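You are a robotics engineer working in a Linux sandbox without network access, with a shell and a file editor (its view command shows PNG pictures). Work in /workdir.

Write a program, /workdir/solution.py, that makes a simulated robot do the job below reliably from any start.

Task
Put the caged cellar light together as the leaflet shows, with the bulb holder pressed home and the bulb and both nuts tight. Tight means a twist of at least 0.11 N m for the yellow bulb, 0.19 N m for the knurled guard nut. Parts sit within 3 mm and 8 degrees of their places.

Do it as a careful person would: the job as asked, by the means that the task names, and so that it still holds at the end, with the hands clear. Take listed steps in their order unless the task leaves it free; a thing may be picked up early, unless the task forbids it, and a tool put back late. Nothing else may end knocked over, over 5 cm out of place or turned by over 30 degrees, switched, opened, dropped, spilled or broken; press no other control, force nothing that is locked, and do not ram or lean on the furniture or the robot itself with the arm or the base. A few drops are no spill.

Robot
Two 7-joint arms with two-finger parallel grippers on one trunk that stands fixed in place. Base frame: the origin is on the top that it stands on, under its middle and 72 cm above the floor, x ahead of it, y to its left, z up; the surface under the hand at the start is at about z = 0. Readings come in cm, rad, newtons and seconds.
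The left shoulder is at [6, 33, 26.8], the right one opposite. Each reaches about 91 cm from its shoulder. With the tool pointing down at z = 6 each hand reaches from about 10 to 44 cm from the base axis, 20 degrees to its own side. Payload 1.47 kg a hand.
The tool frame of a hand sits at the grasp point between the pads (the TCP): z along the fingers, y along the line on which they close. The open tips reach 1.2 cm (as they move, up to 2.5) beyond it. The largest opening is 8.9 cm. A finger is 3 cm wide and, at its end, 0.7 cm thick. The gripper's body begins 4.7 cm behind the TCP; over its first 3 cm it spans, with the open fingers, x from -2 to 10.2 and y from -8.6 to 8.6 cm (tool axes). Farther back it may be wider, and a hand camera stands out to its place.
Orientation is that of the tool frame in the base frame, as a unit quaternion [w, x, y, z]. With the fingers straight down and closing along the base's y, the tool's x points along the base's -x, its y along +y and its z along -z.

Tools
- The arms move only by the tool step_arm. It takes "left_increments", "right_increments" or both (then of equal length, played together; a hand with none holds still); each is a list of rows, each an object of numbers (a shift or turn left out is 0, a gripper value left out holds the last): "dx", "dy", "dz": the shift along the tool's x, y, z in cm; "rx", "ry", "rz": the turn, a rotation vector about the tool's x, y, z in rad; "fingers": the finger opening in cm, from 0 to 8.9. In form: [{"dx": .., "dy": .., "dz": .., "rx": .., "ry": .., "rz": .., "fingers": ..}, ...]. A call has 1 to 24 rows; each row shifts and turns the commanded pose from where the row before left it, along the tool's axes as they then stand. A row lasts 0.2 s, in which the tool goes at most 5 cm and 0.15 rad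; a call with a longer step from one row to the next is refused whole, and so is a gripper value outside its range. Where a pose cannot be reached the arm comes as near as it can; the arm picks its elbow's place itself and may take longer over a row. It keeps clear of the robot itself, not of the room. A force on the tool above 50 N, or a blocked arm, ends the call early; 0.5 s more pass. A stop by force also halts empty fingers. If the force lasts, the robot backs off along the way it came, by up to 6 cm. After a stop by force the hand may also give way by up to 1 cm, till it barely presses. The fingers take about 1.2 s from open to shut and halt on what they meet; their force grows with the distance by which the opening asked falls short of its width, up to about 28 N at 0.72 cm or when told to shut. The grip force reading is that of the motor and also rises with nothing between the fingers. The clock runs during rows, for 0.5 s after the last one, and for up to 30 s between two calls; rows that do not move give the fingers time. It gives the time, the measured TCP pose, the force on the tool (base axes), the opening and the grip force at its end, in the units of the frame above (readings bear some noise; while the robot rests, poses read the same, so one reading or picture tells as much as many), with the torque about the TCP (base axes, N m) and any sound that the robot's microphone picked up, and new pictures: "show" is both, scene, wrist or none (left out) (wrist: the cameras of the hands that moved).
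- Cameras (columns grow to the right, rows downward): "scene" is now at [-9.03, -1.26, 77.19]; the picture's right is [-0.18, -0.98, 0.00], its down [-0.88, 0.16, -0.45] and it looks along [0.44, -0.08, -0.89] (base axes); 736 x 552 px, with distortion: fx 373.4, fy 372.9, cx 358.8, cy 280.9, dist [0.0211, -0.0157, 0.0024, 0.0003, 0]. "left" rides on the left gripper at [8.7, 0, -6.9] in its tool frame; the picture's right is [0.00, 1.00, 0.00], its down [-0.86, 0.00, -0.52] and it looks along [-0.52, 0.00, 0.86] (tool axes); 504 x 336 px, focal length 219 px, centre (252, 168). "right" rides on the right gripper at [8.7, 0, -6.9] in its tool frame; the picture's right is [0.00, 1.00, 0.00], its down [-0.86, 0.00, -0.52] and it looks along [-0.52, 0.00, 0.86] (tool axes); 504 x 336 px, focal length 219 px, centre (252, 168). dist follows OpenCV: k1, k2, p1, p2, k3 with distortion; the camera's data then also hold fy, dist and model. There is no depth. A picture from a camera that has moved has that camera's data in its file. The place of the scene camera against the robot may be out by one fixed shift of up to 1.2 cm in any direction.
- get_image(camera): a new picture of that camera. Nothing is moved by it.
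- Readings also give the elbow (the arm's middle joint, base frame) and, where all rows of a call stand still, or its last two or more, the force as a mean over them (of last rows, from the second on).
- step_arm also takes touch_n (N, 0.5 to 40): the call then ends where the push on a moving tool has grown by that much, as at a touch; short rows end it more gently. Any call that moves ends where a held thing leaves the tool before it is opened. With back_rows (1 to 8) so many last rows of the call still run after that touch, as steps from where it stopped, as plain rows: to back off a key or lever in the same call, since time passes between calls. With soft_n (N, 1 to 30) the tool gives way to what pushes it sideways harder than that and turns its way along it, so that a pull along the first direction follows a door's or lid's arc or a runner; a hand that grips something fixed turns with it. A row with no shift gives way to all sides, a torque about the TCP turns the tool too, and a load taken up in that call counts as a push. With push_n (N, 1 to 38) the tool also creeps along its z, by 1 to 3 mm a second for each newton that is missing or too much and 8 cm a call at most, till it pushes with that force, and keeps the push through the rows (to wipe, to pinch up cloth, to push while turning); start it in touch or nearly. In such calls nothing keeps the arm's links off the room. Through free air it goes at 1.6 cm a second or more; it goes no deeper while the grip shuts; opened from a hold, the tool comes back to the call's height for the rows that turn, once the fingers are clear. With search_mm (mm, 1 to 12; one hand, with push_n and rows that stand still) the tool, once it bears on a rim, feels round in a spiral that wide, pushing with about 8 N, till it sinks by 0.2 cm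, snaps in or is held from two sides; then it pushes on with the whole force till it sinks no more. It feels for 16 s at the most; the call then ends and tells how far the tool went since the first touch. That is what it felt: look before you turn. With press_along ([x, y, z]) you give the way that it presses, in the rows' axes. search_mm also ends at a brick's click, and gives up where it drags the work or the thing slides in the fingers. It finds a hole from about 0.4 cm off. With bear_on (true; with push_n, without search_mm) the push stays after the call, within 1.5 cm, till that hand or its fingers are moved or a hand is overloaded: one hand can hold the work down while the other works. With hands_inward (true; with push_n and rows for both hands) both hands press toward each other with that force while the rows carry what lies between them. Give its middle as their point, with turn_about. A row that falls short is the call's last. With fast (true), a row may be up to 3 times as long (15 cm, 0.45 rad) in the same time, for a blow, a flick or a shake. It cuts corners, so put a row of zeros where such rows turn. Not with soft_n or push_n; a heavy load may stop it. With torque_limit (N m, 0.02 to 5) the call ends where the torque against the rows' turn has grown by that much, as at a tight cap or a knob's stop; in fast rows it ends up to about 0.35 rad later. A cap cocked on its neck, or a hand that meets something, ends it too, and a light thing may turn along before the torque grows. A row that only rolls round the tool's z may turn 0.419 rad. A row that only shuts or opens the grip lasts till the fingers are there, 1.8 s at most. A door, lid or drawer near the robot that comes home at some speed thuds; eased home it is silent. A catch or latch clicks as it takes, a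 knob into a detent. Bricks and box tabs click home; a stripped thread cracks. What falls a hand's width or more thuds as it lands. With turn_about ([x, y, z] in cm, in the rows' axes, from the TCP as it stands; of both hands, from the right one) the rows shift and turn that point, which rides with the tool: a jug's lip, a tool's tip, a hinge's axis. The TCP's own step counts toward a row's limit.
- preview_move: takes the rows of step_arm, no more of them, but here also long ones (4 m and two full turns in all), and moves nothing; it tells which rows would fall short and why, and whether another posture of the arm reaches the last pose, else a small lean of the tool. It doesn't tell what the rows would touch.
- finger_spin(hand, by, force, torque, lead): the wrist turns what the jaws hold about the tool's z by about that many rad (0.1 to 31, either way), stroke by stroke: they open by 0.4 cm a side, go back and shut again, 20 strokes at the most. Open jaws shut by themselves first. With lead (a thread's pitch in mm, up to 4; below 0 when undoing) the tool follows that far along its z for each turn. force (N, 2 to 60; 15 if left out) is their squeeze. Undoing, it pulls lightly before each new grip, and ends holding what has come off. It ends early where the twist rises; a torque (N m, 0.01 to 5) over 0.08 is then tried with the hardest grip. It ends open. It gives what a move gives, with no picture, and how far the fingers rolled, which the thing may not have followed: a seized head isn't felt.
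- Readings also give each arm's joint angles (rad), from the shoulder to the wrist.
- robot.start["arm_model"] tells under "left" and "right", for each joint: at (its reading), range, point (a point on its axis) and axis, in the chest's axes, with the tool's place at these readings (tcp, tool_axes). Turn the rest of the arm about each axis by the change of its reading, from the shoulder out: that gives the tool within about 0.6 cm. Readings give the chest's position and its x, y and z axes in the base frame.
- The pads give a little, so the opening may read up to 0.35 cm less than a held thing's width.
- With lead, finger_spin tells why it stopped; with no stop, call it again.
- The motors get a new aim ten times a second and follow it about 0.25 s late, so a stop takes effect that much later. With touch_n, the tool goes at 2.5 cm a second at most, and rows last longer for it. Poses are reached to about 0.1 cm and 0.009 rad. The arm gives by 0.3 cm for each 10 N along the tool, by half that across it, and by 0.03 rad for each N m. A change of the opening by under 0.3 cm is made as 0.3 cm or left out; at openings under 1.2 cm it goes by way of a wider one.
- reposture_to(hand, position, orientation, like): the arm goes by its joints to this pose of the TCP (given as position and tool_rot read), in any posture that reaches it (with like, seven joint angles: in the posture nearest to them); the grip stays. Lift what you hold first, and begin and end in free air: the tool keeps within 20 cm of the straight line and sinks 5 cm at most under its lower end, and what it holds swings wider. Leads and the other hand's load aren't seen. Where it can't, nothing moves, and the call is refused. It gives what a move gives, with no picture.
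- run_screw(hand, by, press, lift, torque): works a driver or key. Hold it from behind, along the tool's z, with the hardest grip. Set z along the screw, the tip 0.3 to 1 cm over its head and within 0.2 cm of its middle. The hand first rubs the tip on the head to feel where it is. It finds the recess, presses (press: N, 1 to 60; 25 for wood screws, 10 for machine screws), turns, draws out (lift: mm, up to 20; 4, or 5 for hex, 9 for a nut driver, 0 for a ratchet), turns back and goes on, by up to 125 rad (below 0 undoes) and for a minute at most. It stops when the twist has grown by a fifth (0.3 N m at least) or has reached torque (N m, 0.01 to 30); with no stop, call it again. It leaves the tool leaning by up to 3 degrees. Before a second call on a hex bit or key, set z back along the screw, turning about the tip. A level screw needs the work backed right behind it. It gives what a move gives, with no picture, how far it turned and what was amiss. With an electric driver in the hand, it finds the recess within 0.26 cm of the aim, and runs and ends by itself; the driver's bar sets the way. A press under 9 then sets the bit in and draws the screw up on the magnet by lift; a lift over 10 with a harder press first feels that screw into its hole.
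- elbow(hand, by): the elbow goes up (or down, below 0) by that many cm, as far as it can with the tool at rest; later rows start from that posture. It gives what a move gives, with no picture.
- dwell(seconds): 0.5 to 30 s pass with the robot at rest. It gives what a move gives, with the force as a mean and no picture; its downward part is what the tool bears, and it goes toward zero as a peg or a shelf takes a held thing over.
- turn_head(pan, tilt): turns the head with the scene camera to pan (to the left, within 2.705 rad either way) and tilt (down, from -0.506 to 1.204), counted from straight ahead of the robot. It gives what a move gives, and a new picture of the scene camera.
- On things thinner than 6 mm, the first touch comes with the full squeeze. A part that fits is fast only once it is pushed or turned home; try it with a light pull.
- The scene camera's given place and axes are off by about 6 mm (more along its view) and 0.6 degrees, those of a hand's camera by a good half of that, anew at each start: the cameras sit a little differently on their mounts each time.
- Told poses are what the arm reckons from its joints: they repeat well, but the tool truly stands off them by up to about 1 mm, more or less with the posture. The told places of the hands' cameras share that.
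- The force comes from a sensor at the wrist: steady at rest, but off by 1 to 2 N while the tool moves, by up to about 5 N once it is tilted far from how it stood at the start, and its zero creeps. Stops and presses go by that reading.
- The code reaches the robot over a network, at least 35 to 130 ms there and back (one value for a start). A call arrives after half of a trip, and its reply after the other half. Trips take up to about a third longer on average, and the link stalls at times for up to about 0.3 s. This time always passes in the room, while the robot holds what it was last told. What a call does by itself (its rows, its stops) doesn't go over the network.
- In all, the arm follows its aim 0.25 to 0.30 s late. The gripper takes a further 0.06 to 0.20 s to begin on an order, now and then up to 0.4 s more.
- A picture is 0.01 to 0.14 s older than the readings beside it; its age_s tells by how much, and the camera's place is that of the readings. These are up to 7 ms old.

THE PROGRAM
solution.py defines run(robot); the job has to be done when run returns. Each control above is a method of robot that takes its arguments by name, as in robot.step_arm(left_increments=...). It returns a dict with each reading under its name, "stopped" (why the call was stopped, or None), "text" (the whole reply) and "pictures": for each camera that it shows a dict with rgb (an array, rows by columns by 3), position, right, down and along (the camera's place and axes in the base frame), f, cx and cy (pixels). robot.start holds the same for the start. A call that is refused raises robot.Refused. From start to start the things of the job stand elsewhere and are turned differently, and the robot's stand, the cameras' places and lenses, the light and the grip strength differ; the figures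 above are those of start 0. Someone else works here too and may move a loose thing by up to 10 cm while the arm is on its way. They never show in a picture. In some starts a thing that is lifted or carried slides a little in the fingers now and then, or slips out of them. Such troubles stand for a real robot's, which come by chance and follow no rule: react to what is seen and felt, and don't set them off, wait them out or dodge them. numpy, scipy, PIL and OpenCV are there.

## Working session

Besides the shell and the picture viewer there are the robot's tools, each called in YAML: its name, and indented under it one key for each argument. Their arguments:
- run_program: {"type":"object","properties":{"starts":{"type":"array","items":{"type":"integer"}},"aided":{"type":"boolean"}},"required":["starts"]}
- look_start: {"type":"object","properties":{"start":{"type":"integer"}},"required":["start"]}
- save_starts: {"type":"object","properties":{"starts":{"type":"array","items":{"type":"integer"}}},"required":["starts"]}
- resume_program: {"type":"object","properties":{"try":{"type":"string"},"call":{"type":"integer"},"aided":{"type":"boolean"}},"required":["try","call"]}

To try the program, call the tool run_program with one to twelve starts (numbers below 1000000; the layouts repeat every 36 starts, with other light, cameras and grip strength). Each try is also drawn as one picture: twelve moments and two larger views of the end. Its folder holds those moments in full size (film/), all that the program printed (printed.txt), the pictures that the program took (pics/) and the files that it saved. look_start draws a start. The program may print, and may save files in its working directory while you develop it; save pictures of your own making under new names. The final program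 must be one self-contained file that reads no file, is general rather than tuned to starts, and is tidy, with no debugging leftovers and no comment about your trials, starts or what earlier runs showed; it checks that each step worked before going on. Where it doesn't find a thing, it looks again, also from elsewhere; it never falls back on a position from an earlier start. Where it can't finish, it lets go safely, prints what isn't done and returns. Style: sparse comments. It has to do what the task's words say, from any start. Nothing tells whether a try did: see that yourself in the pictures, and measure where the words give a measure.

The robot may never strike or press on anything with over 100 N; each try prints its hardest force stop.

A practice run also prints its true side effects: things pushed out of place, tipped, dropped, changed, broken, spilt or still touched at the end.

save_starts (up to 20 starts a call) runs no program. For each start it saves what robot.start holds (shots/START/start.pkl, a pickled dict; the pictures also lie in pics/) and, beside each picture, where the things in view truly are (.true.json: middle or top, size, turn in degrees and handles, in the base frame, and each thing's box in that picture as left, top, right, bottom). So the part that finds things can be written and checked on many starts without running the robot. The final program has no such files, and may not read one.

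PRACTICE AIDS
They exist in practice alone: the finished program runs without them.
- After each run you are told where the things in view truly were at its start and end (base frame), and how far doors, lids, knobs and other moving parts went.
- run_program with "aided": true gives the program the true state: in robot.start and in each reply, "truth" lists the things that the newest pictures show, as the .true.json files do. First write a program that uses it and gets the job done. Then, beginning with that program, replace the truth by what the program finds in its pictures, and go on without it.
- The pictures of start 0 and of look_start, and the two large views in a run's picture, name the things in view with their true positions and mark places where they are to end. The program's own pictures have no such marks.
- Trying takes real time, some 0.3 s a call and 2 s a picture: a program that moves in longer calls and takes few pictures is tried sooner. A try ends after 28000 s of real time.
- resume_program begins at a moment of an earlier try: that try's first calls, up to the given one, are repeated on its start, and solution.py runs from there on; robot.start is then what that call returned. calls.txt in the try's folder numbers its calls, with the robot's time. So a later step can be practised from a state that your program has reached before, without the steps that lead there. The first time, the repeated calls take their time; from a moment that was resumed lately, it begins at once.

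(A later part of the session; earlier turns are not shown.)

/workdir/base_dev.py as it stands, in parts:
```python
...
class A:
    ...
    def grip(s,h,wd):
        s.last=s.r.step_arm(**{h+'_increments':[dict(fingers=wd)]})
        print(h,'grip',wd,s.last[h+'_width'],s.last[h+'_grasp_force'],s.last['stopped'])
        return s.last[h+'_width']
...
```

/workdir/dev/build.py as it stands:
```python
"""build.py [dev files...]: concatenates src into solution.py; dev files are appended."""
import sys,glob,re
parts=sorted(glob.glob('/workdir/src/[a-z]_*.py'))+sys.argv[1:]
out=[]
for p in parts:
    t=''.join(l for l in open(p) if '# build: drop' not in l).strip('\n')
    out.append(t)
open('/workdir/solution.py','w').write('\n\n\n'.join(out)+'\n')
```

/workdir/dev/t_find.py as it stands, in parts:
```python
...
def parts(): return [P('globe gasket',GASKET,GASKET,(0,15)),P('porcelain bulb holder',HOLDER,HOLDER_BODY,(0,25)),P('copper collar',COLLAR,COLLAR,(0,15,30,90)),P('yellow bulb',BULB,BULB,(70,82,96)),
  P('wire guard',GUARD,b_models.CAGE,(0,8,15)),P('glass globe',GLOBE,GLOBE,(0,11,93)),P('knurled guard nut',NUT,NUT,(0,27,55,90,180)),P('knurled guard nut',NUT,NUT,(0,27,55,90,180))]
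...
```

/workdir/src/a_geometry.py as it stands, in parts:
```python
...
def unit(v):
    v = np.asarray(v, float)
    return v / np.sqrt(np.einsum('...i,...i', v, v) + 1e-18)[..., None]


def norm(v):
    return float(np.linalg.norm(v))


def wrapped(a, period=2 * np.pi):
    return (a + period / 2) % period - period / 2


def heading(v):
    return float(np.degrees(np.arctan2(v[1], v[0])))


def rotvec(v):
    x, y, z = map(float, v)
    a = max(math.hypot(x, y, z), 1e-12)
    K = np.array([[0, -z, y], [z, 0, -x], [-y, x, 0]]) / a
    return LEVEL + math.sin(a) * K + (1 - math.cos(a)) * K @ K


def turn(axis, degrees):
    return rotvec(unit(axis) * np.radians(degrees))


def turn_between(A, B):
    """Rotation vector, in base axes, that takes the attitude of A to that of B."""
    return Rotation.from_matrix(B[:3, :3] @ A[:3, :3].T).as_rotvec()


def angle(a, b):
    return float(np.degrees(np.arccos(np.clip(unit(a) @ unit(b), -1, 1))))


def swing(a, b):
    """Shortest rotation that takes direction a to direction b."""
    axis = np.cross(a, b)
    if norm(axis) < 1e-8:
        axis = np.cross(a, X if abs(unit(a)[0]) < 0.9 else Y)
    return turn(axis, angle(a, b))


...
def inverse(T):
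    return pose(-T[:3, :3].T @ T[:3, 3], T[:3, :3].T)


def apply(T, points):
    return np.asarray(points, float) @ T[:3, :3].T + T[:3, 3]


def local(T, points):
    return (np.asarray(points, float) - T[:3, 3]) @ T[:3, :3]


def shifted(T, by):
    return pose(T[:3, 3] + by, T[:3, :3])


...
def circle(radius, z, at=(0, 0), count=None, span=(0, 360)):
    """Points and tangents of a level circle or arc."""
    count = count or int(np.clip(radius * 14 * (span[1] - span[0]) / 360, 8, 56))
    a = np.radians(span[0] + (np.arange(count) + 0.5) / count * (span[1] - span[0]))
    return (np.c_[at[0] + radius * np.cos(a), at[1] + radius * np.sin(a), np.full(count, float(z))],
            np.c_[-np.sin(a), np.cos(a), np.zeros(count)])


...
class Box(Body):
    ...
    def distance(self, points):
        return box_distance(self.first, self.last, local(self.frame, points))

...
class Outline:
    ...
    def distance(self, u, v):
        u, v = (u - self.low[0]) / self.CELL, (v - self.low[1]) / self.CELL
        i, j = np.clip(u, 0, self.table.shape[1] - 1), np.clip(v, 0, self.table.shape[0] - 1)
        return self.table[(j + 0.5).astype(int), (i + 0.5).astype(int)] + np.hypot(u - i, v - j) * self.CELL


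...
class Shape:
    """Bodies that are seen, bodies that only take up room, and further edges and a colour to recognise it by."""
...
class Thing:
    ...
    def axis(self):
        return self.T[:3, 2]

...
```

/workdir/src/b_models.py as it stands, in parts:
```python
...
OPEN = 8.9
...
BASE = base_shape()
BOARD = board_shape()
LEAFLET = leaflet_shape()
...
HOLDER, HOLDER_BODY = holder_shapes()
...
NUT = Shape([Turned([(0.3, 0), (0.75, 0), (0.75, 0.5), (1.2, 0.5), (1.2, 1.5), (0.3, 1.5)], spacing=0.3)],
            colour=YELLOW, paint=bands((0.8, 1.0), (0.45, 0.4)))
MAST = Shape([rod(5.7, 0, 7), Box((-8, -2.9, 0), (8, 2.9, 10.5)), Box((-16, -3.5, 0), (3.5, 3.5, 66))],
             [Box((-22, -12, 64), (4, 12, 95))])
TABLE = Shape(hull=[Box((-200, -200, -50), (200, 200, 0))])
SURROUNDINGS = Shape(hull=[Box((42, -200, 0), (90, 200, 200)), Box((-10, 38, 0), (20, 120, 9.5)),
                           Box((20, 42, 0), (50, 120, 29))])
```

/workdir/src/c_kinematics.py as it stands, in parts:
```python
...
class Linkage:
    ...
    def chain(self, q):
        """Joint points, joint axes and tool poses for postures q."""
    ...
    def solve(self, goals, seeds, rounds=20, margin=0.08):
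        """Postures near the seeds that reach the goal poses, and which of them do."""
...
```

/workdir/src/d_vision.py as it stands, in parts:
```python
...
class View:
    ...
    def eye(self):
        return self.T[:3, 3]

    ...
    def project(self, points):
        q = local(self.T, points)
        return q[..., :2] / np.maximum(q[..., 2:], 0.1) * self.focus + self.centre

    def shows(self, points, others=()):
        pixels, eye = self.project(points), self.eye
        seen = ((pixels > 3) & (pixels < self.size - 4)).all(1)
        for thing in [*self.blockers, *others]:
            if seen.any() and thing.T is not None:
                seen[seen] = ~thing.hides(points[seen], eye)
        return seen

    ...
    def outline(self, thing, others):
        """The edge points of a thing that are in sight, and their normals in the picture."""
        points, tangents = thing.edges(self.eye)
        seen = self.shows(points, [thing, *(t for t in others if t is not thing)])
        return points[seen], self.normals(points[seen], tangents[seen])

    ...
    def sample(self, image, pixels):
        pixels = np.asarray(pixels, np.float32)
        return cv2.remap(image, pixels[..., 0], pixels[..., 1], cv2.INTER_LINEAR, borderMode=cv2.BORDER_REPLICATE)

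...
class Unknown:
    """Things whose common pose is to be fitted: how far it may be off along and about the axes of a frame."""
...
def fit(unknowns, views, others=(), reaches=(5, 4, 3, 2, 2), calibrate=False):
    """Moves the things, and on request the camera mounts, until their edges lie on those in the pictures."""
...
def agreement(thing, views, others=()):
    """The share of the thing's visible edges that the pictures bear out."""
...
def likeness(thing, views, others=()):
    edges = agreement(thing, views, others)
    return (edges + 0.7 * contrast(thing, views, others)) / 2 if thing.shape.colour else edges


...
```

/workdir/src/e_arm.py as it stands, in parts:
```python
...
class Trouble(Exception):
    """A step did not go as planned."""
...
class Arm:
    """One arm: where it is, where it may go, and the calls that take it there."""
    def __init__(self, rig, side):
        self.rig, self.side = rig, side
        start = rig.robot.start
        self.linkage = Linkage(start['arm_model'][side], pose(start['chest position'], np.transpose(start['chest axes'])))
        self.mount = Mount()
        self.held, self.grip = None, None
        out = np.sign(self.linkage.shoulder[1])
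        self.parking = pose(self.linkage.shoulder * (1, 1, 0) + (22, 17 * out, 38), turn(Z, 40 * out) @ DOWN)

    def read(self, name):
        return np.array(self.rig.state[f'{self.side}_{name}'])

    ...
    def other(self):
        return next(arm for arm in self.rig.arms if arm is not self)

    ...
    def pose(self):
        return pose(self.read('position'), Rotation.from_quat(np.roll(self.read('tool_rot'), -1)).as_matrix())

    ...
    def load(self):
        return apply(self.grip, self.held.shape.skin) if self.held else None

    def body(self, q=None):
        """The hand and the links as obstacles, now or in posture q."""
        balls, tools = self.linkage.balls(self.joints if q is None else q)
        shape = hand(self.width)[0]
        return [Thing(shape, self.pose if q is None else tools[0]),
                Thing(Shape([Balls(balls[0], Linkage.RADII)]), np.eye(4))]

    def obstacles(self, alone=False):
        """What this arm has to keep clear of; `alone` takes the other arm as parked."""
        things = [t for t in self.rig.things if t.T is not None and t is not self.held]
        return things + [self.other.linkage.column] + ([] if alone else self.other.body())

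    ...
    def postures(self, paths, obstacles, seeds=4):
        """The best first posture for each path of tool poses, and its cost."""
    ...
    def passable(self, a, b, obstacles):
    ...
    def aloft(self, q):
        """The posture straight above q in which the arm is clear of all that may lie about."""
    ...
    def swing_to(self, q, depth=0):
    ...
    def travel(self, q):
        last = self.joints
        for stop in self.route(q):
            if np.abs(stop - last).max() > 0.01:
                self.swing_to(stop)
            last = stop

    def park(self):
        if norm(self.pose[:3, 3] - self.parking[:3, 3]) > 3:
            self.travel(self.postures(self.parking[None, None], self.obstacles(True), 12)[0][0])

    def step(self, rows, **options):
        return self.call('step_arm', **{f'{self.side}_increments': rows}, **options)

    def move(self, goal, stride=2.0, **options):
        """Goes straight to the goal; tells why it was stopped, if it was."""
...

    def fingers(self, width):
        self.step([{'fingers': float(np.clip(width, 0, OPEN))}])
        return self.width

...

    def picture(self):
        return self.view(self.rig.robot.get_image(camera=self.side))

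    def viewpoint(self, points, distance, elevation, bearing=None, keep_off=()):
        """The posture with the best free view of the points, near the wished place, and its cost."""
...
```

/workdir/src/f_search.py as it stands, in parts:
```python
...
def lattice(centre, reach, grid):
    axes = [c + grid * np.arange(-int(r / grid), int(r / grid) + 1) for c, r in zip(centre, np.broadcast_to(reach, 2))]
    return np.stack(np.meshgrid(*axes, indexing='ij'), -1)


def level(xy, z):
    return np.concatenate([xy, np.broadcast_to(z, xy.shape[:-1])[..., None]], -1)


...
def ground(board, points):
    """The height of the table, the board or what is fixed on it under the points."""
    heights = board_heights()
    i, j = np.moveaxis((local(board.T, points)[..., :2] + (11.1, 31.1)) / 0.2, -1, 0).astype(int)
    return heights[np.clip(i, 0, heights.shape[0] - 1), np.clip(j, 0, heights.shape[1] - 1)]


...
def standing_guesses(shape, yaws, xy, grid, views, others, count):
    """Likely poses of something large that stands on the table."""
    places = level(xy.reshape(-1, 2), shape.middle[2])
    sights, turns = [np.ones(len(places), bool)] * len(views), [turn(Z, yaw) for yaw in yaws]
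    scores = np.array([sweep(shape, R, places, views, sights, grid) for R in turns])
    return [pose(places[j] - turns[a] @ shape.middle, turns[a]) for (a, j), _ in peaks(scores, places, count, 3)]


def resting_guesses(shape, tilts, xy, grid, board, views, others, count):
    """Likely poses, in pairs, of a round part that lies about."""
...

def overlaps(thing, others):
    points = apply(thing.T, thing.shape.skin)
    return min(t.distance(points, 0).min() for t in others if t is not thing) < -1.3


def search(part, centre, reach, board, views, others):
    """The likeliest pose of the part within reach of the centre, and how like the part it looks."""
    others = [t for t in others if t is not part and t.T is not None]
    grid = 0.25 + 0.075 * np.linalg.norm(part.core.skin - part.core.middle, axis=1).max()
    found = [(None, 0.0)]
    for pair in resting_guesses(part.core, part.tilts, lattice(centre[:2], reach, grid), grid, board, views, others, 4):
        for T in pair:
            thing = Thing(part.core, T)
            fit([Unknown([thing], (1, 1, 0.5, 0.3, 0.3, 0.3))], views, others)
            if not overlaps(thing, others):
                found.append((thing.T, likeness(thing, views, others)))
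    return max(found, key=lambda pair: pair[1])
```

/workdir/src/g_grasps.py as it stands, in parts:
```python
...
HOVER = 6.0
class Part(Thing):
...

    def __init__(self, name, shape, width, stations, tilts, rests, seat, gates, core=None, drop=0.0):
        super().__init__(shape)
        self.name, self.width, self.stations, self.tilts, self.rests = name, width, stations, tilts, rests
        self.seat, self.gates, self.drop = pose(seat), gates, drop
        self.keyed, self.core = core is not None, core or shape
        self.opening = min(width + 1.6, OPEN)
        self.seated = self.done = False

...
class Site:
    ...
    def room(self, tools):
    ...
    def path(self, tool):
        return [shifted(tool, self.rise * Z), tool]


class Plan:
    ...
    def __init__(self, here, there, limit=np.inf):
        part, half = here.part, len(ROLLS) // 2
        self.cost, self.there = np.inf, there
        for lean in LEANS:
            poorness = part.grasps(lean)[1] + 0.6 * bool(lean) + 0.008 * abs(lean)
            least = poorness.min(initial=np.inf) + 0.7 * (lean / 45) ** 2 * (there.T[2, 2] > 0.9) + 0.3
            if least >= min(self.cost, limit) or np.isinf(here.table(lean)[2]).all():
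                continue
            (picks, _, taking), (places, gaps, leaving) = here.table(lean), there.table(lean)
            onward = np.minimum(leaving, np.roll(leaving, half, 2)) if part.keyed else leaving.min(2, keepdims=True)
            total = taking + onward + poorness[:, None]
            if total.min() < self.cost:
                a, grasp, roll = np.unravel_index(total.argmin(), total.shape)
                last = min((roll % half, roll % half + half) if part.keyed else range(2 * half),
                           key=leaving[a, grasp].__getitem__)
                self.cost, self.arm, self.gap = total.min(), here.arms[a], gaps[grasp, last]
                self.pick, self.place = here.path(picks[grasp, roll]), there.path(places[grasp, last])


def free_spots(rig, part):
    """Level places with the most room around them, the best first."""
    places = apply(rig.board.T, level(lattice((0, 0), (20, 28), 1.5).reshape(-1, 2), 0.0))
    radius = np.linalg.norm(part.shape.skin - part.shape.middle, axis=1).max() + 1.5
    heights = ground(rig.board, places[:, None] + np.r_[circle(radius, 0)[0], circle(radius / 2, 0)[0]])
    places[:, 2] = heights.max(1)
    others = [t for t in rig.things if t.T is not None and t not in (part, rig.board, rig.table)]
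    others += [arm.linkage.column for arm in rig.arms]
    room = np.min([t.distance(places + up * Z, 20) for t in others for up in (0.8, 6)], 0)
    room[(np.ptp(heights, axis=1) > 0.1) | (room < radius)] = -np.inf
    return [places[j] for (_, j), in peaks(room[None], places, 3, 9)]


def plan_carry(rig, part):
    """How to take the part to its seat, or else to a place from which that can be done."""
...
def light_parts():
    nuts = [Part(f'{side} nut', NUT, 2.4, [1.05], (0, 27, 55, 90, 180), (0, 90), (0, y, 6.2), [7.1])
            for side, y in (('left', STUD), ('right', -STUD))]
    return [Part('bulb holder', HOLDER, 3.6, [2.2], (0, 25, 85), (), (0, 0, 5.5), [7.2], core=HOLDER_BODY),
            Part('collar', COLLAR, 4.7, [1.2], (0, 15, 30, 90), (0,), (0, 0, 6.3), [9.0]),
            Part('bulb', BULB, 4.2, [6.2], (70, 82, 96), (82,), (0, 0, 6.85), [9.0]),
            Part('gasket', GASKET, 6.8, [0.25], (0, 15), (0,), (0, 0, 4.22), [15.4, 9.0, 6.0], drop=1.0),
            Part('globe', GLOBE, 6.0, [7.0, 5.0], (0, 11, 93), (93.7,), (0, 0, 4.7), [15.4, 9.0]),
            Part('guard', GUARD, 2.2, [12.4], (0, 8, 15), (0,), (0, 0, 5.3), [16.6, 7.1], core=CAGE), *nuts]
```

```bash
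cd /workdir
python - <<'EOF'
p='src/b_models.py'; t=open(p).read()
t+='''UNEXPLORED = Shape(hull=[Box((10, -200, 0), (200, 200, 16)), Box((50, -200, 0), (200, 200, 30))])
LOOSE_ROOM = Box((-26, -38, 0), (26, 38, 14.5))
LEAFLET_ROOM = Box((0, -45, -10), (30, 45, 31), pose((11, 0, 0), turn(Y, 30)))
'''
open(p,'w').write(t)
p='src/f_search.py'; t=open(p).read()
old=t[t.index("def overlaps"):]
new='''def overlaps(thing, others):
    points = apply(thing.T, thing.shape.skin)
    return any(t.distance(points, 0).min() < -1.3 or t.shape is thing.shape and norm(t.middle - thing.middle) < 1.6
               for t in others)


def search(part, centre, reach, board, views, others):
    """The likeliest pose of the part within reach of the centre, and how like the part it looks."""
    others = [t for t in others if t is not part]
    grid = 0.25 + 0.075 * part.size
    pairs = resting_guesses(part.core, part.tilts, lattice(centre[:2], reach, grid), grid, board, views, others,
                            4 if np.max(reach) > 3 else 1)
    found = [(None, 0.0)]
    for T in itertools.chain(*pairs, [] if part.T is None else [part.T]):
        thing = Thing(part.core, T)
        fit([Unknown([thing], (1, 1, 0.5, 0.3, 0.3, 0.3))], views, others)
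        if not overlaps(thing, others):
            found.append((thing.T, likeness(thing, views, others)))
    T, score = max(found, key=lambda pair: pair[1])
    if T is not None and part.keyed:
        T = pose(T[:3, 3], swing(Z, T[:3, 2]) @ board.T[:3, :3])
        turns = {a: Thing(part.shape, T @ pose(R=turn(Z, a))) for a in range(-90, 90, 5)}
        thing = turns[max(turns, key=lambda a: agreement(turns[a], views, others) - 1e-4 * abs(a))]
        fit([Unknown([thing], (0.5, 0.5, 0.3, 0.1, 0.1, 0.1))], views, others)
        T = thing.T
    return T, score


def settle(part, board, views, others, reaches=(3, 2, 2)):
    """Fits a part that lies about; one that nearly stands or nearly touches the ground is taken to do so."""
    up = Z * np.sign(part.axis[2])
    slack = 0.5, 0.5, 0.2, 0.08, 0.08, 0.08
    if angle(part.axis, up) < 4 + 8 / part.size:
        R, skin = swing(part.axis, up) @ part.T[:3, :3], part.core.skin
        T = pose(part.middle - R @ part.shape.middle, R)
        skin = apply(T, skin)
        gap = (skin[:, 2] - ground(board, skin)).min()
        if abs(gap) < 0.4:
            part.T, slack = shifted(T, -gap * Z), (0.5, 0.5, 0.01, 0.002, 0.002, 0.08)
    fit([Unknown([part], slack)], views, others, reaches)
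'''
t=t.replace(old,new)
open(p,'w').write(t)
p='src/g_grasps.py'; t=open(p).read()
t=t.replace("        self.opening = min(width + 1.6, OPEN)\n","        self.size = np.linalg.norm(self.core.skin - self.core.middle, axis=1).max()\n        self.opening = min(width + 1.6, OPEN)\n")
t=t.replace("    radius = np.linalg.norm(part.shape.skin - part.shape.middle, axis=1).max() + 1.5","    radius = part.size + 1.5")
t=t.replace("self.cost, self.there = np.inf, there","self.cost, self.here, self.there = np.inf, here, there")
open(p,'w').write(t)
EOF
cat > src/h_rig.py <<'EOF'
from g_grasps import *  # build: drop

SURE = 0.3
# Target against the board, distance, elevation and bearing of the views that take in the whole work.
SURVEY = {'left': [((4, 18, 1.4), 33, 65, 150), ((-12, 12, 1.4), 33, 65, 30), ((0, 0, 6.8), 25, 50, 150),
                   ((0, 0, 6.8), 25, 60, 60)],
          'right': [((5, -20, 3.4), 33, 65, 210), ((-10, -20, 1.4), 33, 65, -20), ((0, 0, 6.8), 25, 50, 215),
                    ((0, 0, 6.8), 25, 60, -50)]}


def around(point, radius=3.0):
    return point + radius * np.array([0 * X, X, -X, Y, -Y])


class Rig:
    """The robot, and what it has seen of the things before it."""

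    def __init__(self, robot):
        self.robot, self.state = robot, robot.start
        self.table, self.canopy = Thing(TABLE, np.eye(4)), Thing(UNEXPLORED, np.eye(4))
        self.board, self.base, self.leaflet, self.room = map(Thing, (BOARD, BASE, LEAFLET, SURROUNDINGS))
        self.parts = light_parts()
        self.things = [self.table, Thing(MAST, np.eye(4)), self.board, self.base, self.leaflet, self.room, *self.parts]
        self.arms = [Arm(self, 'left'), Arm(self, 'right')]

    @property
    def known(self):
        return [t for t in self.things if t.T is not None] + [arm.linkage.column for arm in self.arms]

    @property
    def loose(self):
        return [part for part in self.parts if not part.seated and all(arm.held is not part for arm in self.arms)]

    @property
    def assembly(self):
        """The base with what is on it, as one thing to be fitted."""
        things = [self.base, *(part for part in self.parts if part.seated and not part.shape.clear)]
        return Unknown(things, (0.3, 0.3, 0.05, 0.002, 0.002, 0.04), self.base.T)

    def look(self, points, distance, elevation, bearing=None, arms=None, low=False):
        """A list with one picture of the points, or an empty one where no hand gets a view."""
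        for arm in arms or sorted(self.arms, key=lambda arm: norm(arm.linkage.shoulder - points[0])):
            arm.other.park()
            q, _ = arm.viewpoint(points, distance, elevation, bearing, [] if low else [self.canopy])
            if q is not None:
                arm.travel(q)
                return [arm.picture()]
        return []

    def find_board(self):
        views = [arm.view(self.robot.start) for arm in self.arms]
        for y in (-14, 12, -40, None):
            found = []
            for T in standing_guesses(BOARD, (-6, 0, 6), lattice((30, -10), (16, 44), 1.0), 1.2, views, self.known, 3):
                board, base = Thing(BOARD, T), Thing(BASE, T)
                fit([Unknown([board, base], (2, 2, 0.01, 0.001, 0.001, 0.1), T)], views, self.known,
                    (14, 12, 10, 8, 6, 5, 4, 3, 2, 2), True)
                found.append((min(likeness(board, views, [base]), agreement(base, views, [board])), board.T))
                for arm in self.arms:
                    arm.mount.offset = np.zeros(6)
            score, T = max(found, key=lambda pair: pair[0])
            if score > 0.33:
                self.board.T = self.base.T = self.room.T = T
                self.canopy = Thing(Shape(hull=[LOOSE_ROOM, LEAFLET_ROOM]), T)
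                return
            if y is not None:
                views = [view for arm, aside in zip(self.arms, (10, -10))
                         for view in self.look(around(np.array([28, y + aside, 2.0])), 40, 70, 180, [arm])]
        raise Trouble('the board with the base is not to be seen')

    def survey(self, turned=0):
        return [view for arm in self.arms for target, distance, elevation, bearing in SURVEY[arm.side]
                for view in self.look(around(apply(self.board.T, target)), distance, elevation, bearing + turned, [arm])]

    def explore(self):
        """Finds the board, learns how the cameras sit, and then finds the leaflet and the parts."""
        self.find_board()
        views = self.survey()
        fit([Unknown([t], (1, 1, 0.01, 0.001, 0.001, 0.03), t.T) for t in (self.board, self.base)], views, self.known,
            (14, 12, 10, 8, 6, 5, 4, 3, 2, 2), True)
        table = apply(self.board.T, level(np.r_[lattice((14, 0), (3, 32), 1), lattice((-15, 0), (4, 32), 1)], 0.05))
        table = table.reshape(-1, 3)
        for arm in self.arms:
            hues = [view.sample(view.hues, view.project(table)[None])[0][view.shows(table, self.known)]
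                    for view in views if view.mount is arm.mount]
            arm.mount.grey = tuple(np.median(np.concatenate(hues), 0).tolist())
        self.find_leaflet(views)
        self.find_parts(views)

    def find_leaflet(self, views):
        xy, found = lattice(self.board.T[:2, 3] + (28, 0), (9, 15), 0.8), []
        for T in standing_guesses(LEAFLET, range(-15, 16, 3), xy, 0.8, views, self.known, 4):
            found.append(Thing(LEAFLET, T))
            fit([Unknown(found[-1:], (2, 2, 0.05, 0.005, 0.005, 0.1), T)], views, self.known, (7, 5, 4, 3, 2, 2))
        best = max(found, key=lambda thing: agreement(thing, views, self.known))
        if agreement(best, views, self.known) > 0.35:
            self.leaflet.T, self.canopy = best.T, Thing(Shape(hull=[LOOSE_ROOM]), self.board.T)
        else:
            self.things.append(Thing(Shape(hull=[LEAFLET_ROOM]), self.board.T))

    def find_parts(self, views, reach=(26, 37)):
        for part in sorted(self.loose, key=lambda part: part.shape is NUT):
            if part.T is None:
                T, score = search(part, self.board.T[:3, 3], reach, self.board, views, self.known)
                part.T = T if score > 0.8 * SURE else None

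    def notice_changes(self, views):
        """Looks for the loose parts that the pictures should show where they were, but don't."""
        for part in self.loose:
            if part.T is not None:
                seen = [view for view in views if norm(view.eye - part.middle) < 22 + 3 * part.size
                        and view.shows(apply(part.T, part.core.skin), [t for t in self.known if t is not part]).mean() > 0.6]
                if seen and self.glance(part, seen) < 0.7 * SURE:
                    T, score = search(part, part.middle, 12, self.board, views, self.known)
                    part.T = T if score > SURE else None

    def glance(self, part, views):
        """How like the part it looks within a little of where it is thought to be."""
        thing, others = Thing(part.shape, part.T), [t for t in self.known if t is not part]
        fit([Unknown([thing], (0.4, 0.4, 0.2, 0.05, 0.05, 0.05))], views, others, (5, 3, 2))
        return likeness(thing, views, others)

    def locate(self, part):
        """Finds out just how the part lies, and gives the pictures that show it."""
        views = []
        for attempt in range(5):
            if part.T is None or attempt < 2 and any(p.T is None for p in self.loose):
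                self.find_parts(self.survey(50 * attempt) + views, (26 + 2 * attempt, 37 + 2 * attempt))
            if part.T is None:
                continue
            target = part.middle
            points = around(target + 0.3 * Z, 0.6 * part.size)
            views = self.look(points, 25, 62)
            self.notice_changes(views)
            if part.T is None or norm(part.middle - target) > 3 or attempt < 1 and any(p.T is None for p in self.loose):
                continue
            bearing = heading(views[0].eye - target) if views else 180
            for aside in (70, -70):
                views += self.look(points, 15 + 1.5 * part.size, 42, bearing + aside, low=True)
            part.T, score = search(part, part.middle, 2, self.board, views, self.known)
            if score > SURE:
                settle(part, self.board, views, self.known)
                return views
            part.T = None
        raise Trouble(f'the {part.name} is not to be found')
EOF
cat > src/i_job.py <<'EOF'
from h_rig import *  # build: drop


class Job(Rig):
    def height(self, part):
        """How far the part is above its seat."""
        return part.T[2, 3] - (self.base.T @ part.seat)[2, 3]

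    def reach(self, arm, path, width=None):
        """Brings the hand to the start of a path, in a posture from which it can follow it."""
        arm.other.park()
        q, cost = arm.postures(np.array([path]), arm.obstacles(), 12)
        if np.isinf(cost[0]):
            raise Trouble(f'the {arm.side} arm does not reach')
        if width and abs(arm.width - width) > 0.3:
            arm.rise()
            arm.fingers(width)
        arm.travel(q[0])

    def approach(self, arm, part, path, views):
        """Lowers the open hand round the part, after a last look at it."""
        self.reach(arm, path, part.opening)
        view, before = arm.picture(), part.T
        if self.glance(part, [view]) < 0.7 * SURE:
            raise Trouble(f'the {part.name} is no longer where it was')
        settle(part, self.board, [*views, view], self.known)
        if likeness(part, [view], self.known) < 0.8 * self.glance(part, [view]):
            raise Trouble(f'the {part.name} has moved')
        turned = rotvec(turn_between(before, part.T) * (Z if part.keyed else 0))
        middle = apply(before, part.shape.middle)
        tool = pose(part.middle + turned @ (path[1][:3, 3] - middle), turned @ path[1][:3, :3])
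        if arm.move(shifted(tool, 1.2 * Z), 0.6, touch_n=6) or arm.move(tool, 0.3, touch_n=6):
            raise Trouble(f'the hand met something on its way to the {part.name}')

    def pick(self, plan, part, views):
        arm = plan.arm
        self.approach(arm, part, plan.pick, views)
        width = arm.fingers(part.squeeze)
        if not -0.5 < width - part.width < 0.25:
            raise Trouble(f'the fingers did not close on the {part.name}')
        arm.held, arm.grip = part, inverse(arm.pose) @ part.T
        arm.grip[1, 3] -= apply(arm.grip, part.stations[0] * Z)[1]
        if arm.move(shifted(arm.pose, 2 * Z), 0.5) or arm.move(shifted(arm.pose, (HOVER - 2) * Z), 1.0):
            raise Trouble(f'the {part.name} did not come up')
        self.sight(arm)

    def sight(self, arm, watcher=None, base=False):
        """Measures how the part sits in the hand, and on request where the base is."""
        part, views = arm.held, [a.picture() for a in (arm, watcher) if a]
        across = unit(np.cross(arm.pose[:3, 1], part.axis))
        frame = pose(apply(part.T, part.stations[0] * Z), np.c_[across, np.cross(part.axis, across), part.axis])
        unknowns = [Unknown([part], (0.4, 0.1, 0.4, 0.04, 0.1, 0.08), frame)] + ([self.assembly] if base else [])
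        fit(unknowns, views, self.known, (8, 6, 4, 3, 2, 2))
        if arm.width < part.width - 0.7 or likeness(part, views, self.known) < 0.6 * SURE:
            arm.held, part.T = None, None
            raise Trouble(f'the {part.name} has left the hand')
        arm.grip = inverse(arm.pose) @ part.T

    def aim(self, arm, height):
        """The tool pose that holds the part square at this height above its seat."""
        part, seat = arm.held, self.base.T @ arm.held.seat
        R = swing(part.axis, Z) @ part.T[:3, :3]
        if part.keyed:
            R = turn(Z, wrapped(heading(seat[:, 0]) - heading(R[:, 0]), 180)) @ R
        return pose(seat[:3, 3] + height * Z, R) @ inverse(arm.grip)

    def line_up(self, arm, watcher, height):
        part = arm.held
        for _ in range(4):
            if arm.move(self.aim(arm, height), 0.6, touch_n=6):
                return
            self.sight(arm, watcher, True)
            wanted = self.aim(arm, height) @ arm.grip
            if (norm(wanted[:2, 3] - part.T[:2, 3]) < 0.05 and norm(turn_between(wanted, part.T)) < 0.06 / part.size + 0.004):
                return

    def post_watcher(self, arm, plan):
        """Brings the free hand to where its camera sees the part go to its seat."""
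        part, watcher = arm.held, arm.other
        seat = (self.base.T @ part.seat)[:3, 3]
        points = np.concatenate([around(seat + (z - part.seat[2, 3]) * Z + 0.5 * Z, part.core.high[0] + 0.3)[1:]
                                 for z in part.gates])
        lowest = arm.linkage.solve(plan.place[1], arm.joints)[0][0]
        q, _ = watcher.viewpoint(points, 23, 32, None, [self.canopy, *arm.body(lowest), *arm.body((lowest + arm.joints) / 2)])
        if q is not None:
            watcher.travel(q)
            return watcher

    def sink(self, arm, height, touch):
        """Lowers the part to this height above its seat, or until it touches."""
        part = arm.held
        rest = self.height(part) - height
        if rest < 0.8 or not arm.move(shifted(arm.pose, (0.6 - rest) * Z), 0.3, touch_n=touch):
            arm.move(shifted(arm.pose, (height - self.height(part)) * Z), 0.12, touch_n=touch)
        return self.height(part)

    def press(self, arm, force, **options):
        arm.step([{}] * 6, push_n=force, press_along=(-arm.pose[2, :3]).tolist(), **options)
        return self.height(arm.held)

    def insert(self, arm, gap):
        """Takes the part from its last gate to its seat; tells whether it got there."""
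        part = arm.held
        height = self.sink(arm, gap if gap else -0.15, 6)
        if height > gap + part.leeway:
            self.press(arm, 7, search_mm=3)
            arm.unload()
            height = self.sink(arm, gap if gap else -0.15, 6)
        if part.shape is HOLDER and height < part.leeway:
            height = self.press(arm, 30) + part.leeway - 0.15
        arm.unload()
        return height <= gap + part.leeway

    def release(self, arm, rise):
        part, arm.held = arm.held, None
        arm.fingers(part.width + 0.6)
        arm.fingers(part.opening)
        arm.move(shifted(arm.pose, 1.5 * Z), 0.4, touch_n=8)
        arm.move(shifted(arm.pose, (rise - 1.5) * Z), 1.0)

    def set_down(self, arm, path):
        part = arm.held
        self.reach(arm, path)
        self.sight(arm)
        arm.move(path[1], 0.3, touch_n=5)
        arm.unload()
        self.release(arm, HOVER)
        return part

    def seat(self, plan, part):
        arm = plan.arm
        self.reach(arm, plan.place)
        watcher = self.post_watcher(arm, plan)
        self.sight(arm, watcher, True)
        for gate in part.gates:
            self.line_up(arm, watcher, gate - part.seat[2, 3])
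        for _ in range(3):
            if self.insert(arm, plan.gap):
                break
            arm.move(shifted(arm.pose, max(part.gates[-1] - part.seat[2, 3] - self.height(part), 0.6) * Z), 0.4)
            self.sight(arm, watcher, True)
            self.line_up(arm, watcher, self.height(part))
        else:
            arm.move(shifted(arm.pose, (plan.there.rise - self.height(part)) * Z), 0.6)
            raise Trouble(f'the {part.name} does not go to its seat')
        self.release(arm, plan.there.rise)
        self.check_seat(part, [a.picture() for a in (arm, watcher) if a])

    def check_seat(self, part, views):
        part.T = pose((self.base.T @ part.seat)[:3, 3], swing(part.axis, Z) @ part.T[:3, :3])
        fit([Unknown([part], (0.5, 0.5, 0.5, 0.1, 0.1, 0.05)), self.assembly], views, self.known)
        seat = self.base.T @ part.seat
        part.seated = (likeness(part, views, self.known) > 0.6 * SURE and norm(part.T[:3, 3] - seat[:3, 3]) < 0.3
                       and angle(part.axis, Z) < 8)
        if not part.seated:
            raise Trouble(f'the {part.name} is not on its seat')
        part.T = seat

    def mount(self, part):
        views = self.locate(part)
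        plan, final = plan_carry(self, part)
        try:
            self.pick(plan, part, views)
            if final:
                self.seat(plan, part)
            else:
                self.set_down(plan.arm, plan.place)
        except Trouble:
            if plan.arm.held:
                self.set_down(plan.arm, plan.pick)
            else:
                plan.arm.fingers(part.opening)
            raise
EOF
python - <<'EOF'
p='/workdir/src/e_arm.py'; t=open(p).read()
t=t.replace('''    def fingers(self, width):''','''    def unload(self):
        """Takes back the give of the arm after it has pushed down."""
        push = self.read('ft_force')[2] - self.idle_force[2]
        if push > 2:
            self.move(shifted(self.pose, 0.03 * (push - 1) * Z), 0.3)

    def rise(self):
        q = self.aloft(self.joints)
        if np.abs(q - self.joints).max() > 0.01 and self.passable(self.joints, q, self.obstacles()):
            self.swing_to(q)

    def fingers(self, width):''')
t=t.replace('''    def picture(self):
''','''    def picture(self):
        self.idle_force = self.read('ft_force')
''').replace("        self.held, self.grip = None, None\n","        self.held, self.grip, self.idle_force = None, None, np.zeros(3)\n")
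open(p,'w').write(t)
p='/workdir/src/g_grasps.py'; t=open(p).read()
t=t.replace("core=None, drop=0.0):","core=None, drop=0.0,\n                 squeeze=0.0, leeway=0.25):").replace("        self.seated = self.done = False","        self.squeeze, self.leeway, self.seated, self.done = squeeze, leeway, False, False")
t=t.replace("[7.2], core=HOLDER_BODY)","[7.2], core=HOLDER_BODY, leeway=0.9)").replace("[15.4, 9.0, 6.0], drop=1.0)","[15.4, 9.0, 6.0], drop=1.0, squeeze=6.6)")
open(p,'w').write(t)
EOF
grep -n "ft_force\|mean force" runs/007_start21/printed.txt | head -5; ls runs/007_start21; sed -n 1,12p runs/007_start21/calls.txt | cut -c1-200; cat base_dev.py | head -60
```

```text
calls.txt
film
film.png
pics
printed.txt
solution.py
1 1.8 s reposture_to
2 3.2 s reposture_to
3 4.8 s step_arm
4 6.7 s step_arm
5 8.1 s step_arm
6 9.1 s step_arm
7 10.9 s step_arm
8 11.8 s step_arm
9 12.6 s step_arm
10 13.4 s step_arm
11 14.2 s step_arm
12 15.0 s step_arm
import numpy as np, pickle
from scipy.spatial.transform import Rotation as Rot
def q2R(q): return Rot.from_quat([q[1],q[2],q[3],q[0]]).as_matrix()
def Rz(a): return Rot.from_euler('z',a,degrees=True).as_matrix()
def Ry(a): return Rot.from_euler('y',a,degrees=True).as_matrix()
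def Rx(a): return Rot.from_euler('x',a,degrees=True).as_matrix()
DOWN=np.diag([-1.,1,-1])
CAM=np.array([8.7,0,-6.9]); ALONG=np.array([-0.517,0,0.856])
class A:
    def __init__(s,robot):
        s.r=robot; s.last=robot.start; s.log=[]
        s.cmd={h:s.pose(h) for h in('left','right')}
    def pose(s,h): return np.array(s.last[h+'_position']),q2R(s.last[h+'_tool_rot'])
    def move(s,h,p,R=None,show=None,v=3,w=0.12,fingers=None,**k):
        p0,R0=s.cmd[h]; p=np.array(p,float)
        if R is None: R=R0
        rv=Rot.from_matrix(R0.T@R).as_rotvec()
        n=int(max(1,np.ceil(np.linalg.norm(p-p0)/v),np.ceil(np.linalg.norm(rv)/w)))
        rows=[]
        for i in range(n):
            Ri=R0@Rot.from_rotvec(rv*i/n).as_matrix()
            d=Ri.T@(p-p0)/n
            rows.append(dict(dx=d[0],dy=d[1],dz=d[2],rx=rv[0]/n,ry=rv[1]/n,rz=rv[2]/n))
            if fingers is not None: rows[-1]['fingers']=fingers
        while rows:
            kw={h+'_increments':rows[:24]}; rows=rows[24:]
            if show and not rows: kw['show']=show
            s.last=s.r.step_arm(**kw,**k)
            if s.last['stopped']: break
        s.log.append(s.last)
        pm,Rm=s.pose(h)
        ang=np.degrees(Rot.from_matrix(Rm@R.T).as_rotvec())
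        s.cmd[h]=(p,R)
        if s.last['stopped'] or np.linalg.norm(pm-p)>0.5 or np.linalg.norm(ang)>2: s.cmd[h]=(pm,Rm)
        print(h,np.round(p,2),'err',np.round(pm-p,2),np.round(ang,1),s.last['stopped'],'F',s.last[h+'_ft_force'],'q',np.round(s.last[h+'_joint angles'],2))
        return s.last
    def grip(s,h,wd):
        s.last=s.r.step_arm(**{h+'_increments':[dict(fingers=wd)]})
        print(h,'grip',wd,s.last[h+'_width'],s.last[h+'_grasp_force'],s.last['stopped'])
        return s.last[h+'_width']
    def lookat(s,h,target,dist,yaw,tilt,show='wrist'):
        R=Rz(yaw)@Ry(-tilt)@DOWN
        p=np.array(target)-dist*(R@ALONG)-R@CAM
        return s.move(h,p,R,show=show)
class B(A):
    def __init__(s,robot,model=None):
        super().__init__(robot)
        st=robot.start
        m=st.get('arm_model') or pickle.load(open('/workdir/shots/0/start.pkl','rb'))['arm_model']
        s.K={h:Linkage(m[h],pose(st['chest position'])) for h in('left','right')}
    def ik(s,h,T,cur=0.3):
        K=s.K[h]; q0=np.array(s.last[h+'_joint angles']); rng=np.random.default_rng(0)
        seeds=np.r_[[q0],q0+rng.normal(0,0.5,(60,7)),rng.uniform(*K.range.T,(200,7))]
        q,ok=K.solve(T,np.clip(seeds,*K.range.T)); q=q[ok]; P=K.chain(q)[0]
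        m=np.minimum(q-K.range[:,0],K.range[:,1]-q)
        c=cur*np.abs(q-q0).sum(1)-P[:,3,2]/8+(np.maximum(0.6-m,0)**2).sum(1)*8+np.abs(q[:,2])*.3
        return q[c.argmin()]
    def rep(s,h,p,R,q=None,cur=0.3):
        T=pose(p,R)
        if q is None: q=s.ik(h,T,cur)
```

```bash
cd /workdir; cat > dev/hooks.py <<'EOF'
import pickle as _pk, time as _tm, traceback as _tb
np.set_printoptions(precision=2,suppress=True,linewidth=200)
_LOG=open('log.txt','w')
def log(*a): print(*a,file=_LOG,flush=True)
class Proxy:
    def __init__(s,r,n=0): s._r=r; s.n=n; s.start=r.start; s.Refused=r.Refused; s.last=r.start
    def __getattr__(s,name):
        f=getattr(s._r,name)
        def g(**k):
            s.n+=1
            try: r=f(**k)
            except s._r.Refused as e: log('  #%d %s REFUSED %s'%(s.n,name,e)); raise
            if name=='get_image': return r
            s.last=r
            h=k.get('hand') or ('left' if 'left_increments' in k else 'right'); rows=k.get(h+'_increments',[])
            o={a:(np.round(b,2).tolist()) for a,b in k.items() if a not in('hand','position','orientation','like') and 'incr' not in a}
            extra=[l for l in r['text'].split('\n') if 'heard' in l or 'reach' in l or 'search' in l or 'sank' in l]
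            log('  #%d t%.0f %s %s %s'%(s.n,r['t'],name[:6],h[0],len(rows) or ''),o or '',np.array(r[h+'_position']),'F',np.array(r[h+'_ft_force']).round(1),'Tz %.3f'%r[h+'_wrist_torque'][2],'w',r[h+'_width'],('STOP '+r['stopped']) if r['stopped'] else '',*extra)
            return r
        return g
_N=[0]
def draw(tag,things,views,others,focus,rad,size=300):
    ims=[]
    for v in views:
        pts=np.concatenate([v.project(v.outline(t,[*things,*others])[0]) for t in things])
        c=v.project(np.array(focus,float)); h=rad*v.focus/max(local(v.T,focus)[2],3)
        k=size/2/h; A=np.array([[-k,0,size/2+k*c[0]],[0,-k,size/2+k*c[1]]])
        im=cv2.warpAffine(np.ascontiguousarray(v.rgb[...,::-1]),A,(size,size),flags=cv2.INTER_CUBIC); raw=im.copy()
        for p in np.clip(pts@A[:,:2].T+A[:,2],-9,9999): cv2.circle(im,tuple((p*4).astype(int)),3,(0,255,0),-1,cv2.LINE_AA,2)
        ims.append(np.r_[im,raw])
    if ims: _N[0]+=1; cv2.imwrite('o%03d_%s.jpg'%(_N[0],tag.replace(' ','_')),np.concatenate(ims,1),[cv2.IMWRITE_JPEG_QUALITY,90]); return 'o%03d'%_N[0]
def tl(T): return '%s tilt %.1f yaw %.1f'%(T[:3,3],angle(T[:3,2],Z),heading(T[:,0]))
def wrap(cls,name,after=None):
    f=getattr(cls,name)
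    def g(self,*a,**k):
        t0=_tm.process_time(); r=f(self,*a,**k)
        if after: after(self,r,*a,**k)
        return r
    setattr(cls,name,g)
_V=[]
wrap(Arm,'picture',lambda s,r:(_V.append(r),_V.__delitem__(slice(0,-3))))
def _loc(s,views,part): log('LOCATED',part.name,tl(part.T),'like %.2f'%likeness(part,views,s.known),draw('loc '+part.name,[part],views,s.known,part.middle,part.size*1.5+.5),'cpu %.0f'%_tm.process_time())
wrap(Rig,'locate',_loc)
def _sight(s,r,arm,watcher=None,base=False):
    p=arm.held; vs=_V[-2:] if watcher else _V[-1:]; rel=inverse(s.base.T@p.seat)@p.T
    log('SIGHT',p.name,'rel',tl(rel),'grip',arm.grip[:3,3],'like',np.array([likeness(p,[v],s.known) for v in vs]),'base',s.base.T[:3,3],'%.1f'%heading(s.base.T[:,0]),np.array([agreement(s.base,[v],s.known) for v in vs]),
        draw('sight '+p.name,[p]+(s.assembly.things if base else []),vs,s.known,p.middle,p.size*1.3+2.5))
wrap(Job,'sight',_sight)
wrap(Rig,'find_parts',lambda s,r,*a,**k:log('FOUND',*['\n    %s %s'%(p.name,None if p.T is None else tl(p.T)) for p in s.loose],'cpu %.0f'%_tm.process_time()))
_search=search
def search(part,centre,reach,*a):
    T,sc=_search(part,centre,reach,*a); log('search',part.name,reach,None if T is None else tl(T),'%.2f'%sc); return T,sc
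_plan=plan_carry
def plan_carry(rig,part):
    p,final=_plan(rig,part); log('PLAN',part.name,p.arm.side,'cost %.1f gap %.1f'%(p.cost,p.gap),'tilts %.0f %.0f'%(angle(-p.pick[1][:3,2],Z),angle(-p.place[1][:3,2],Z)),'final' if final else 'rest '+tl(p.there.T),'cpu %.0f'%_tm.process_time()); return p,final
_fit=fit
_chk=Job.check_seat
def _check(s,part,views):
    global fit
    def ff(*a,**k):
        _fit(*a,**k); log('SEAT',part.name,tl(inverse(s.base.T@part.seat)@part.T),'like %.2f'%likeness(part,views,s.known),draw('seat '+part.name,[part]+s.assembly.things,views,s.known,part.middle,part.size*1.3+2.5))
    fit=ff
    try: _chk(s,part,views)
    finally: fit=_fit
Job.check_seat=_check
_tinit=Trouble.__init__
Trouble.__init__=lambda s,m:(log('TROUBLE',m),_tinit(s,m))[1]
def snapshot(job,tag):
    _pk.dump(dict(n=job.robot.n,things=[t.T for t in job.things[:6]],parts=[(p.T,p.seat,p.seated,p.done) for p in job.parts],mounts=[(a.mount.offset,a.mount.grey) for a in job.arms]),open('snap_%s.pkl'%tag.replace(' ','_'),'wb')); log('SNAP',tag,'call',job.robot.n)
def restore(job,path):
    d=_pk.load(open(path,'rb')); job.robot.n=0
    for t,T in zip(job.things,d['things']): t.T=T
    for p,v in zip(job.parts,d['parts']): p.T,_,p.seated,p.done=v; p.seat=v[1] if p.seated else p.seat
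    for a,(o,g) in zip(job.arms,d['mounts']): a.mount.offset,a.mount.grey=o,g
    job.canopy=Thing(Shape(hull=[LOOSE_ROOM]),job.board.T)
EOF
cat > dev/r1.py <<'EOF'
def run(robot):
    job=Job(Proxy(robot))
    try:
        job.explore(); snapshot(job,'explored')
        for part in job.parts[:3]:
            job.mount(part); snapshot(job,part.name)
    except Exception: log(_tb.format_exc()); print('EXC')
EOF
python dev/build.py dev/hooks.py dev/r1.py; python -c "import solution"; rm -f log.txt
```

```text
(no output)
```

run_program:
  starts: [21]

```text
start 21: the program ran to its end; ended at 203 s after 104 calls; force stops 0; side effects: none; picture: runs/016_start21/film.png
truly, at the start (base frame, cm): copper collar middle [43.6, -23.5, 0.8], turned 114.0 degrees; globe gasket middle [26.2, 13.8, 2.3], turned -90.0 degrees; glass globe middle [16.4, -1.9, 5.6], turned 15.0 degrees; wire guard middle [36.0, 9.0, 7.7], turned -90.0 degrees; porcelain bulb holder middle [36.2, -26.0, 4.2], turned -90.0 degrees; yellow bulb middle [43.1, -37.7, 1.7], turned 40.0 degrees; knurled guard nut middle [22.6, -42.7, 0.8], turned -17.0 degrees; knurled guard nut middle [37.4, -40.5, 2.0], turned 155.0 degrees; light base middle [31.8, -11.0, 3.9], turned -90.0 degrees; light parts board middle [31.2, -11.0, 1.6], turned -90.0 degrees; cellar light leaflet middle [59.5, -6.8, 13.3], turned -90.0 degrees
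truly, at the end (base frame, cm): copper collar middle [43.6, -23.5, 0.8], turned 114.0 degrees; globe gasket middle [26.1, 13.8, 2.3], turned -90.0 degrees; glass globe middle [16.4, -1.9, 5.6], turned 15.0 degrees; wire guard middle [35.9, 9.0, 7.7], turned -90.0 degrees; porcelain bulb holder middle [36.1, -26.0, 4.2], turned -86.0 degrees; yellow bulb middle [43.1, -37.7, 1.7], turned 40.0 degrees; knurled guard nut middle [22.6, -42.7, 0.8], turned -17.0 degrees; knurled guard nut middle [37.4, -40.5, 2.0], turned 155.0 degrees; light base middle [31.5, -11.2, 3.9], turned -89.0 degrees; light parts board middle [31.1, -11.0, 1.6], turned -90.0 degrees; cellar light leaflet middle [59.5, -6.8, 13.3], turned -90.0 degrees; projector base middle [29.3, 61.7, 5.9], turned -90.0 degrees; projector parts board middle [36.0, 35.8, 1.4], turned -90.0 degrees
EXC
```

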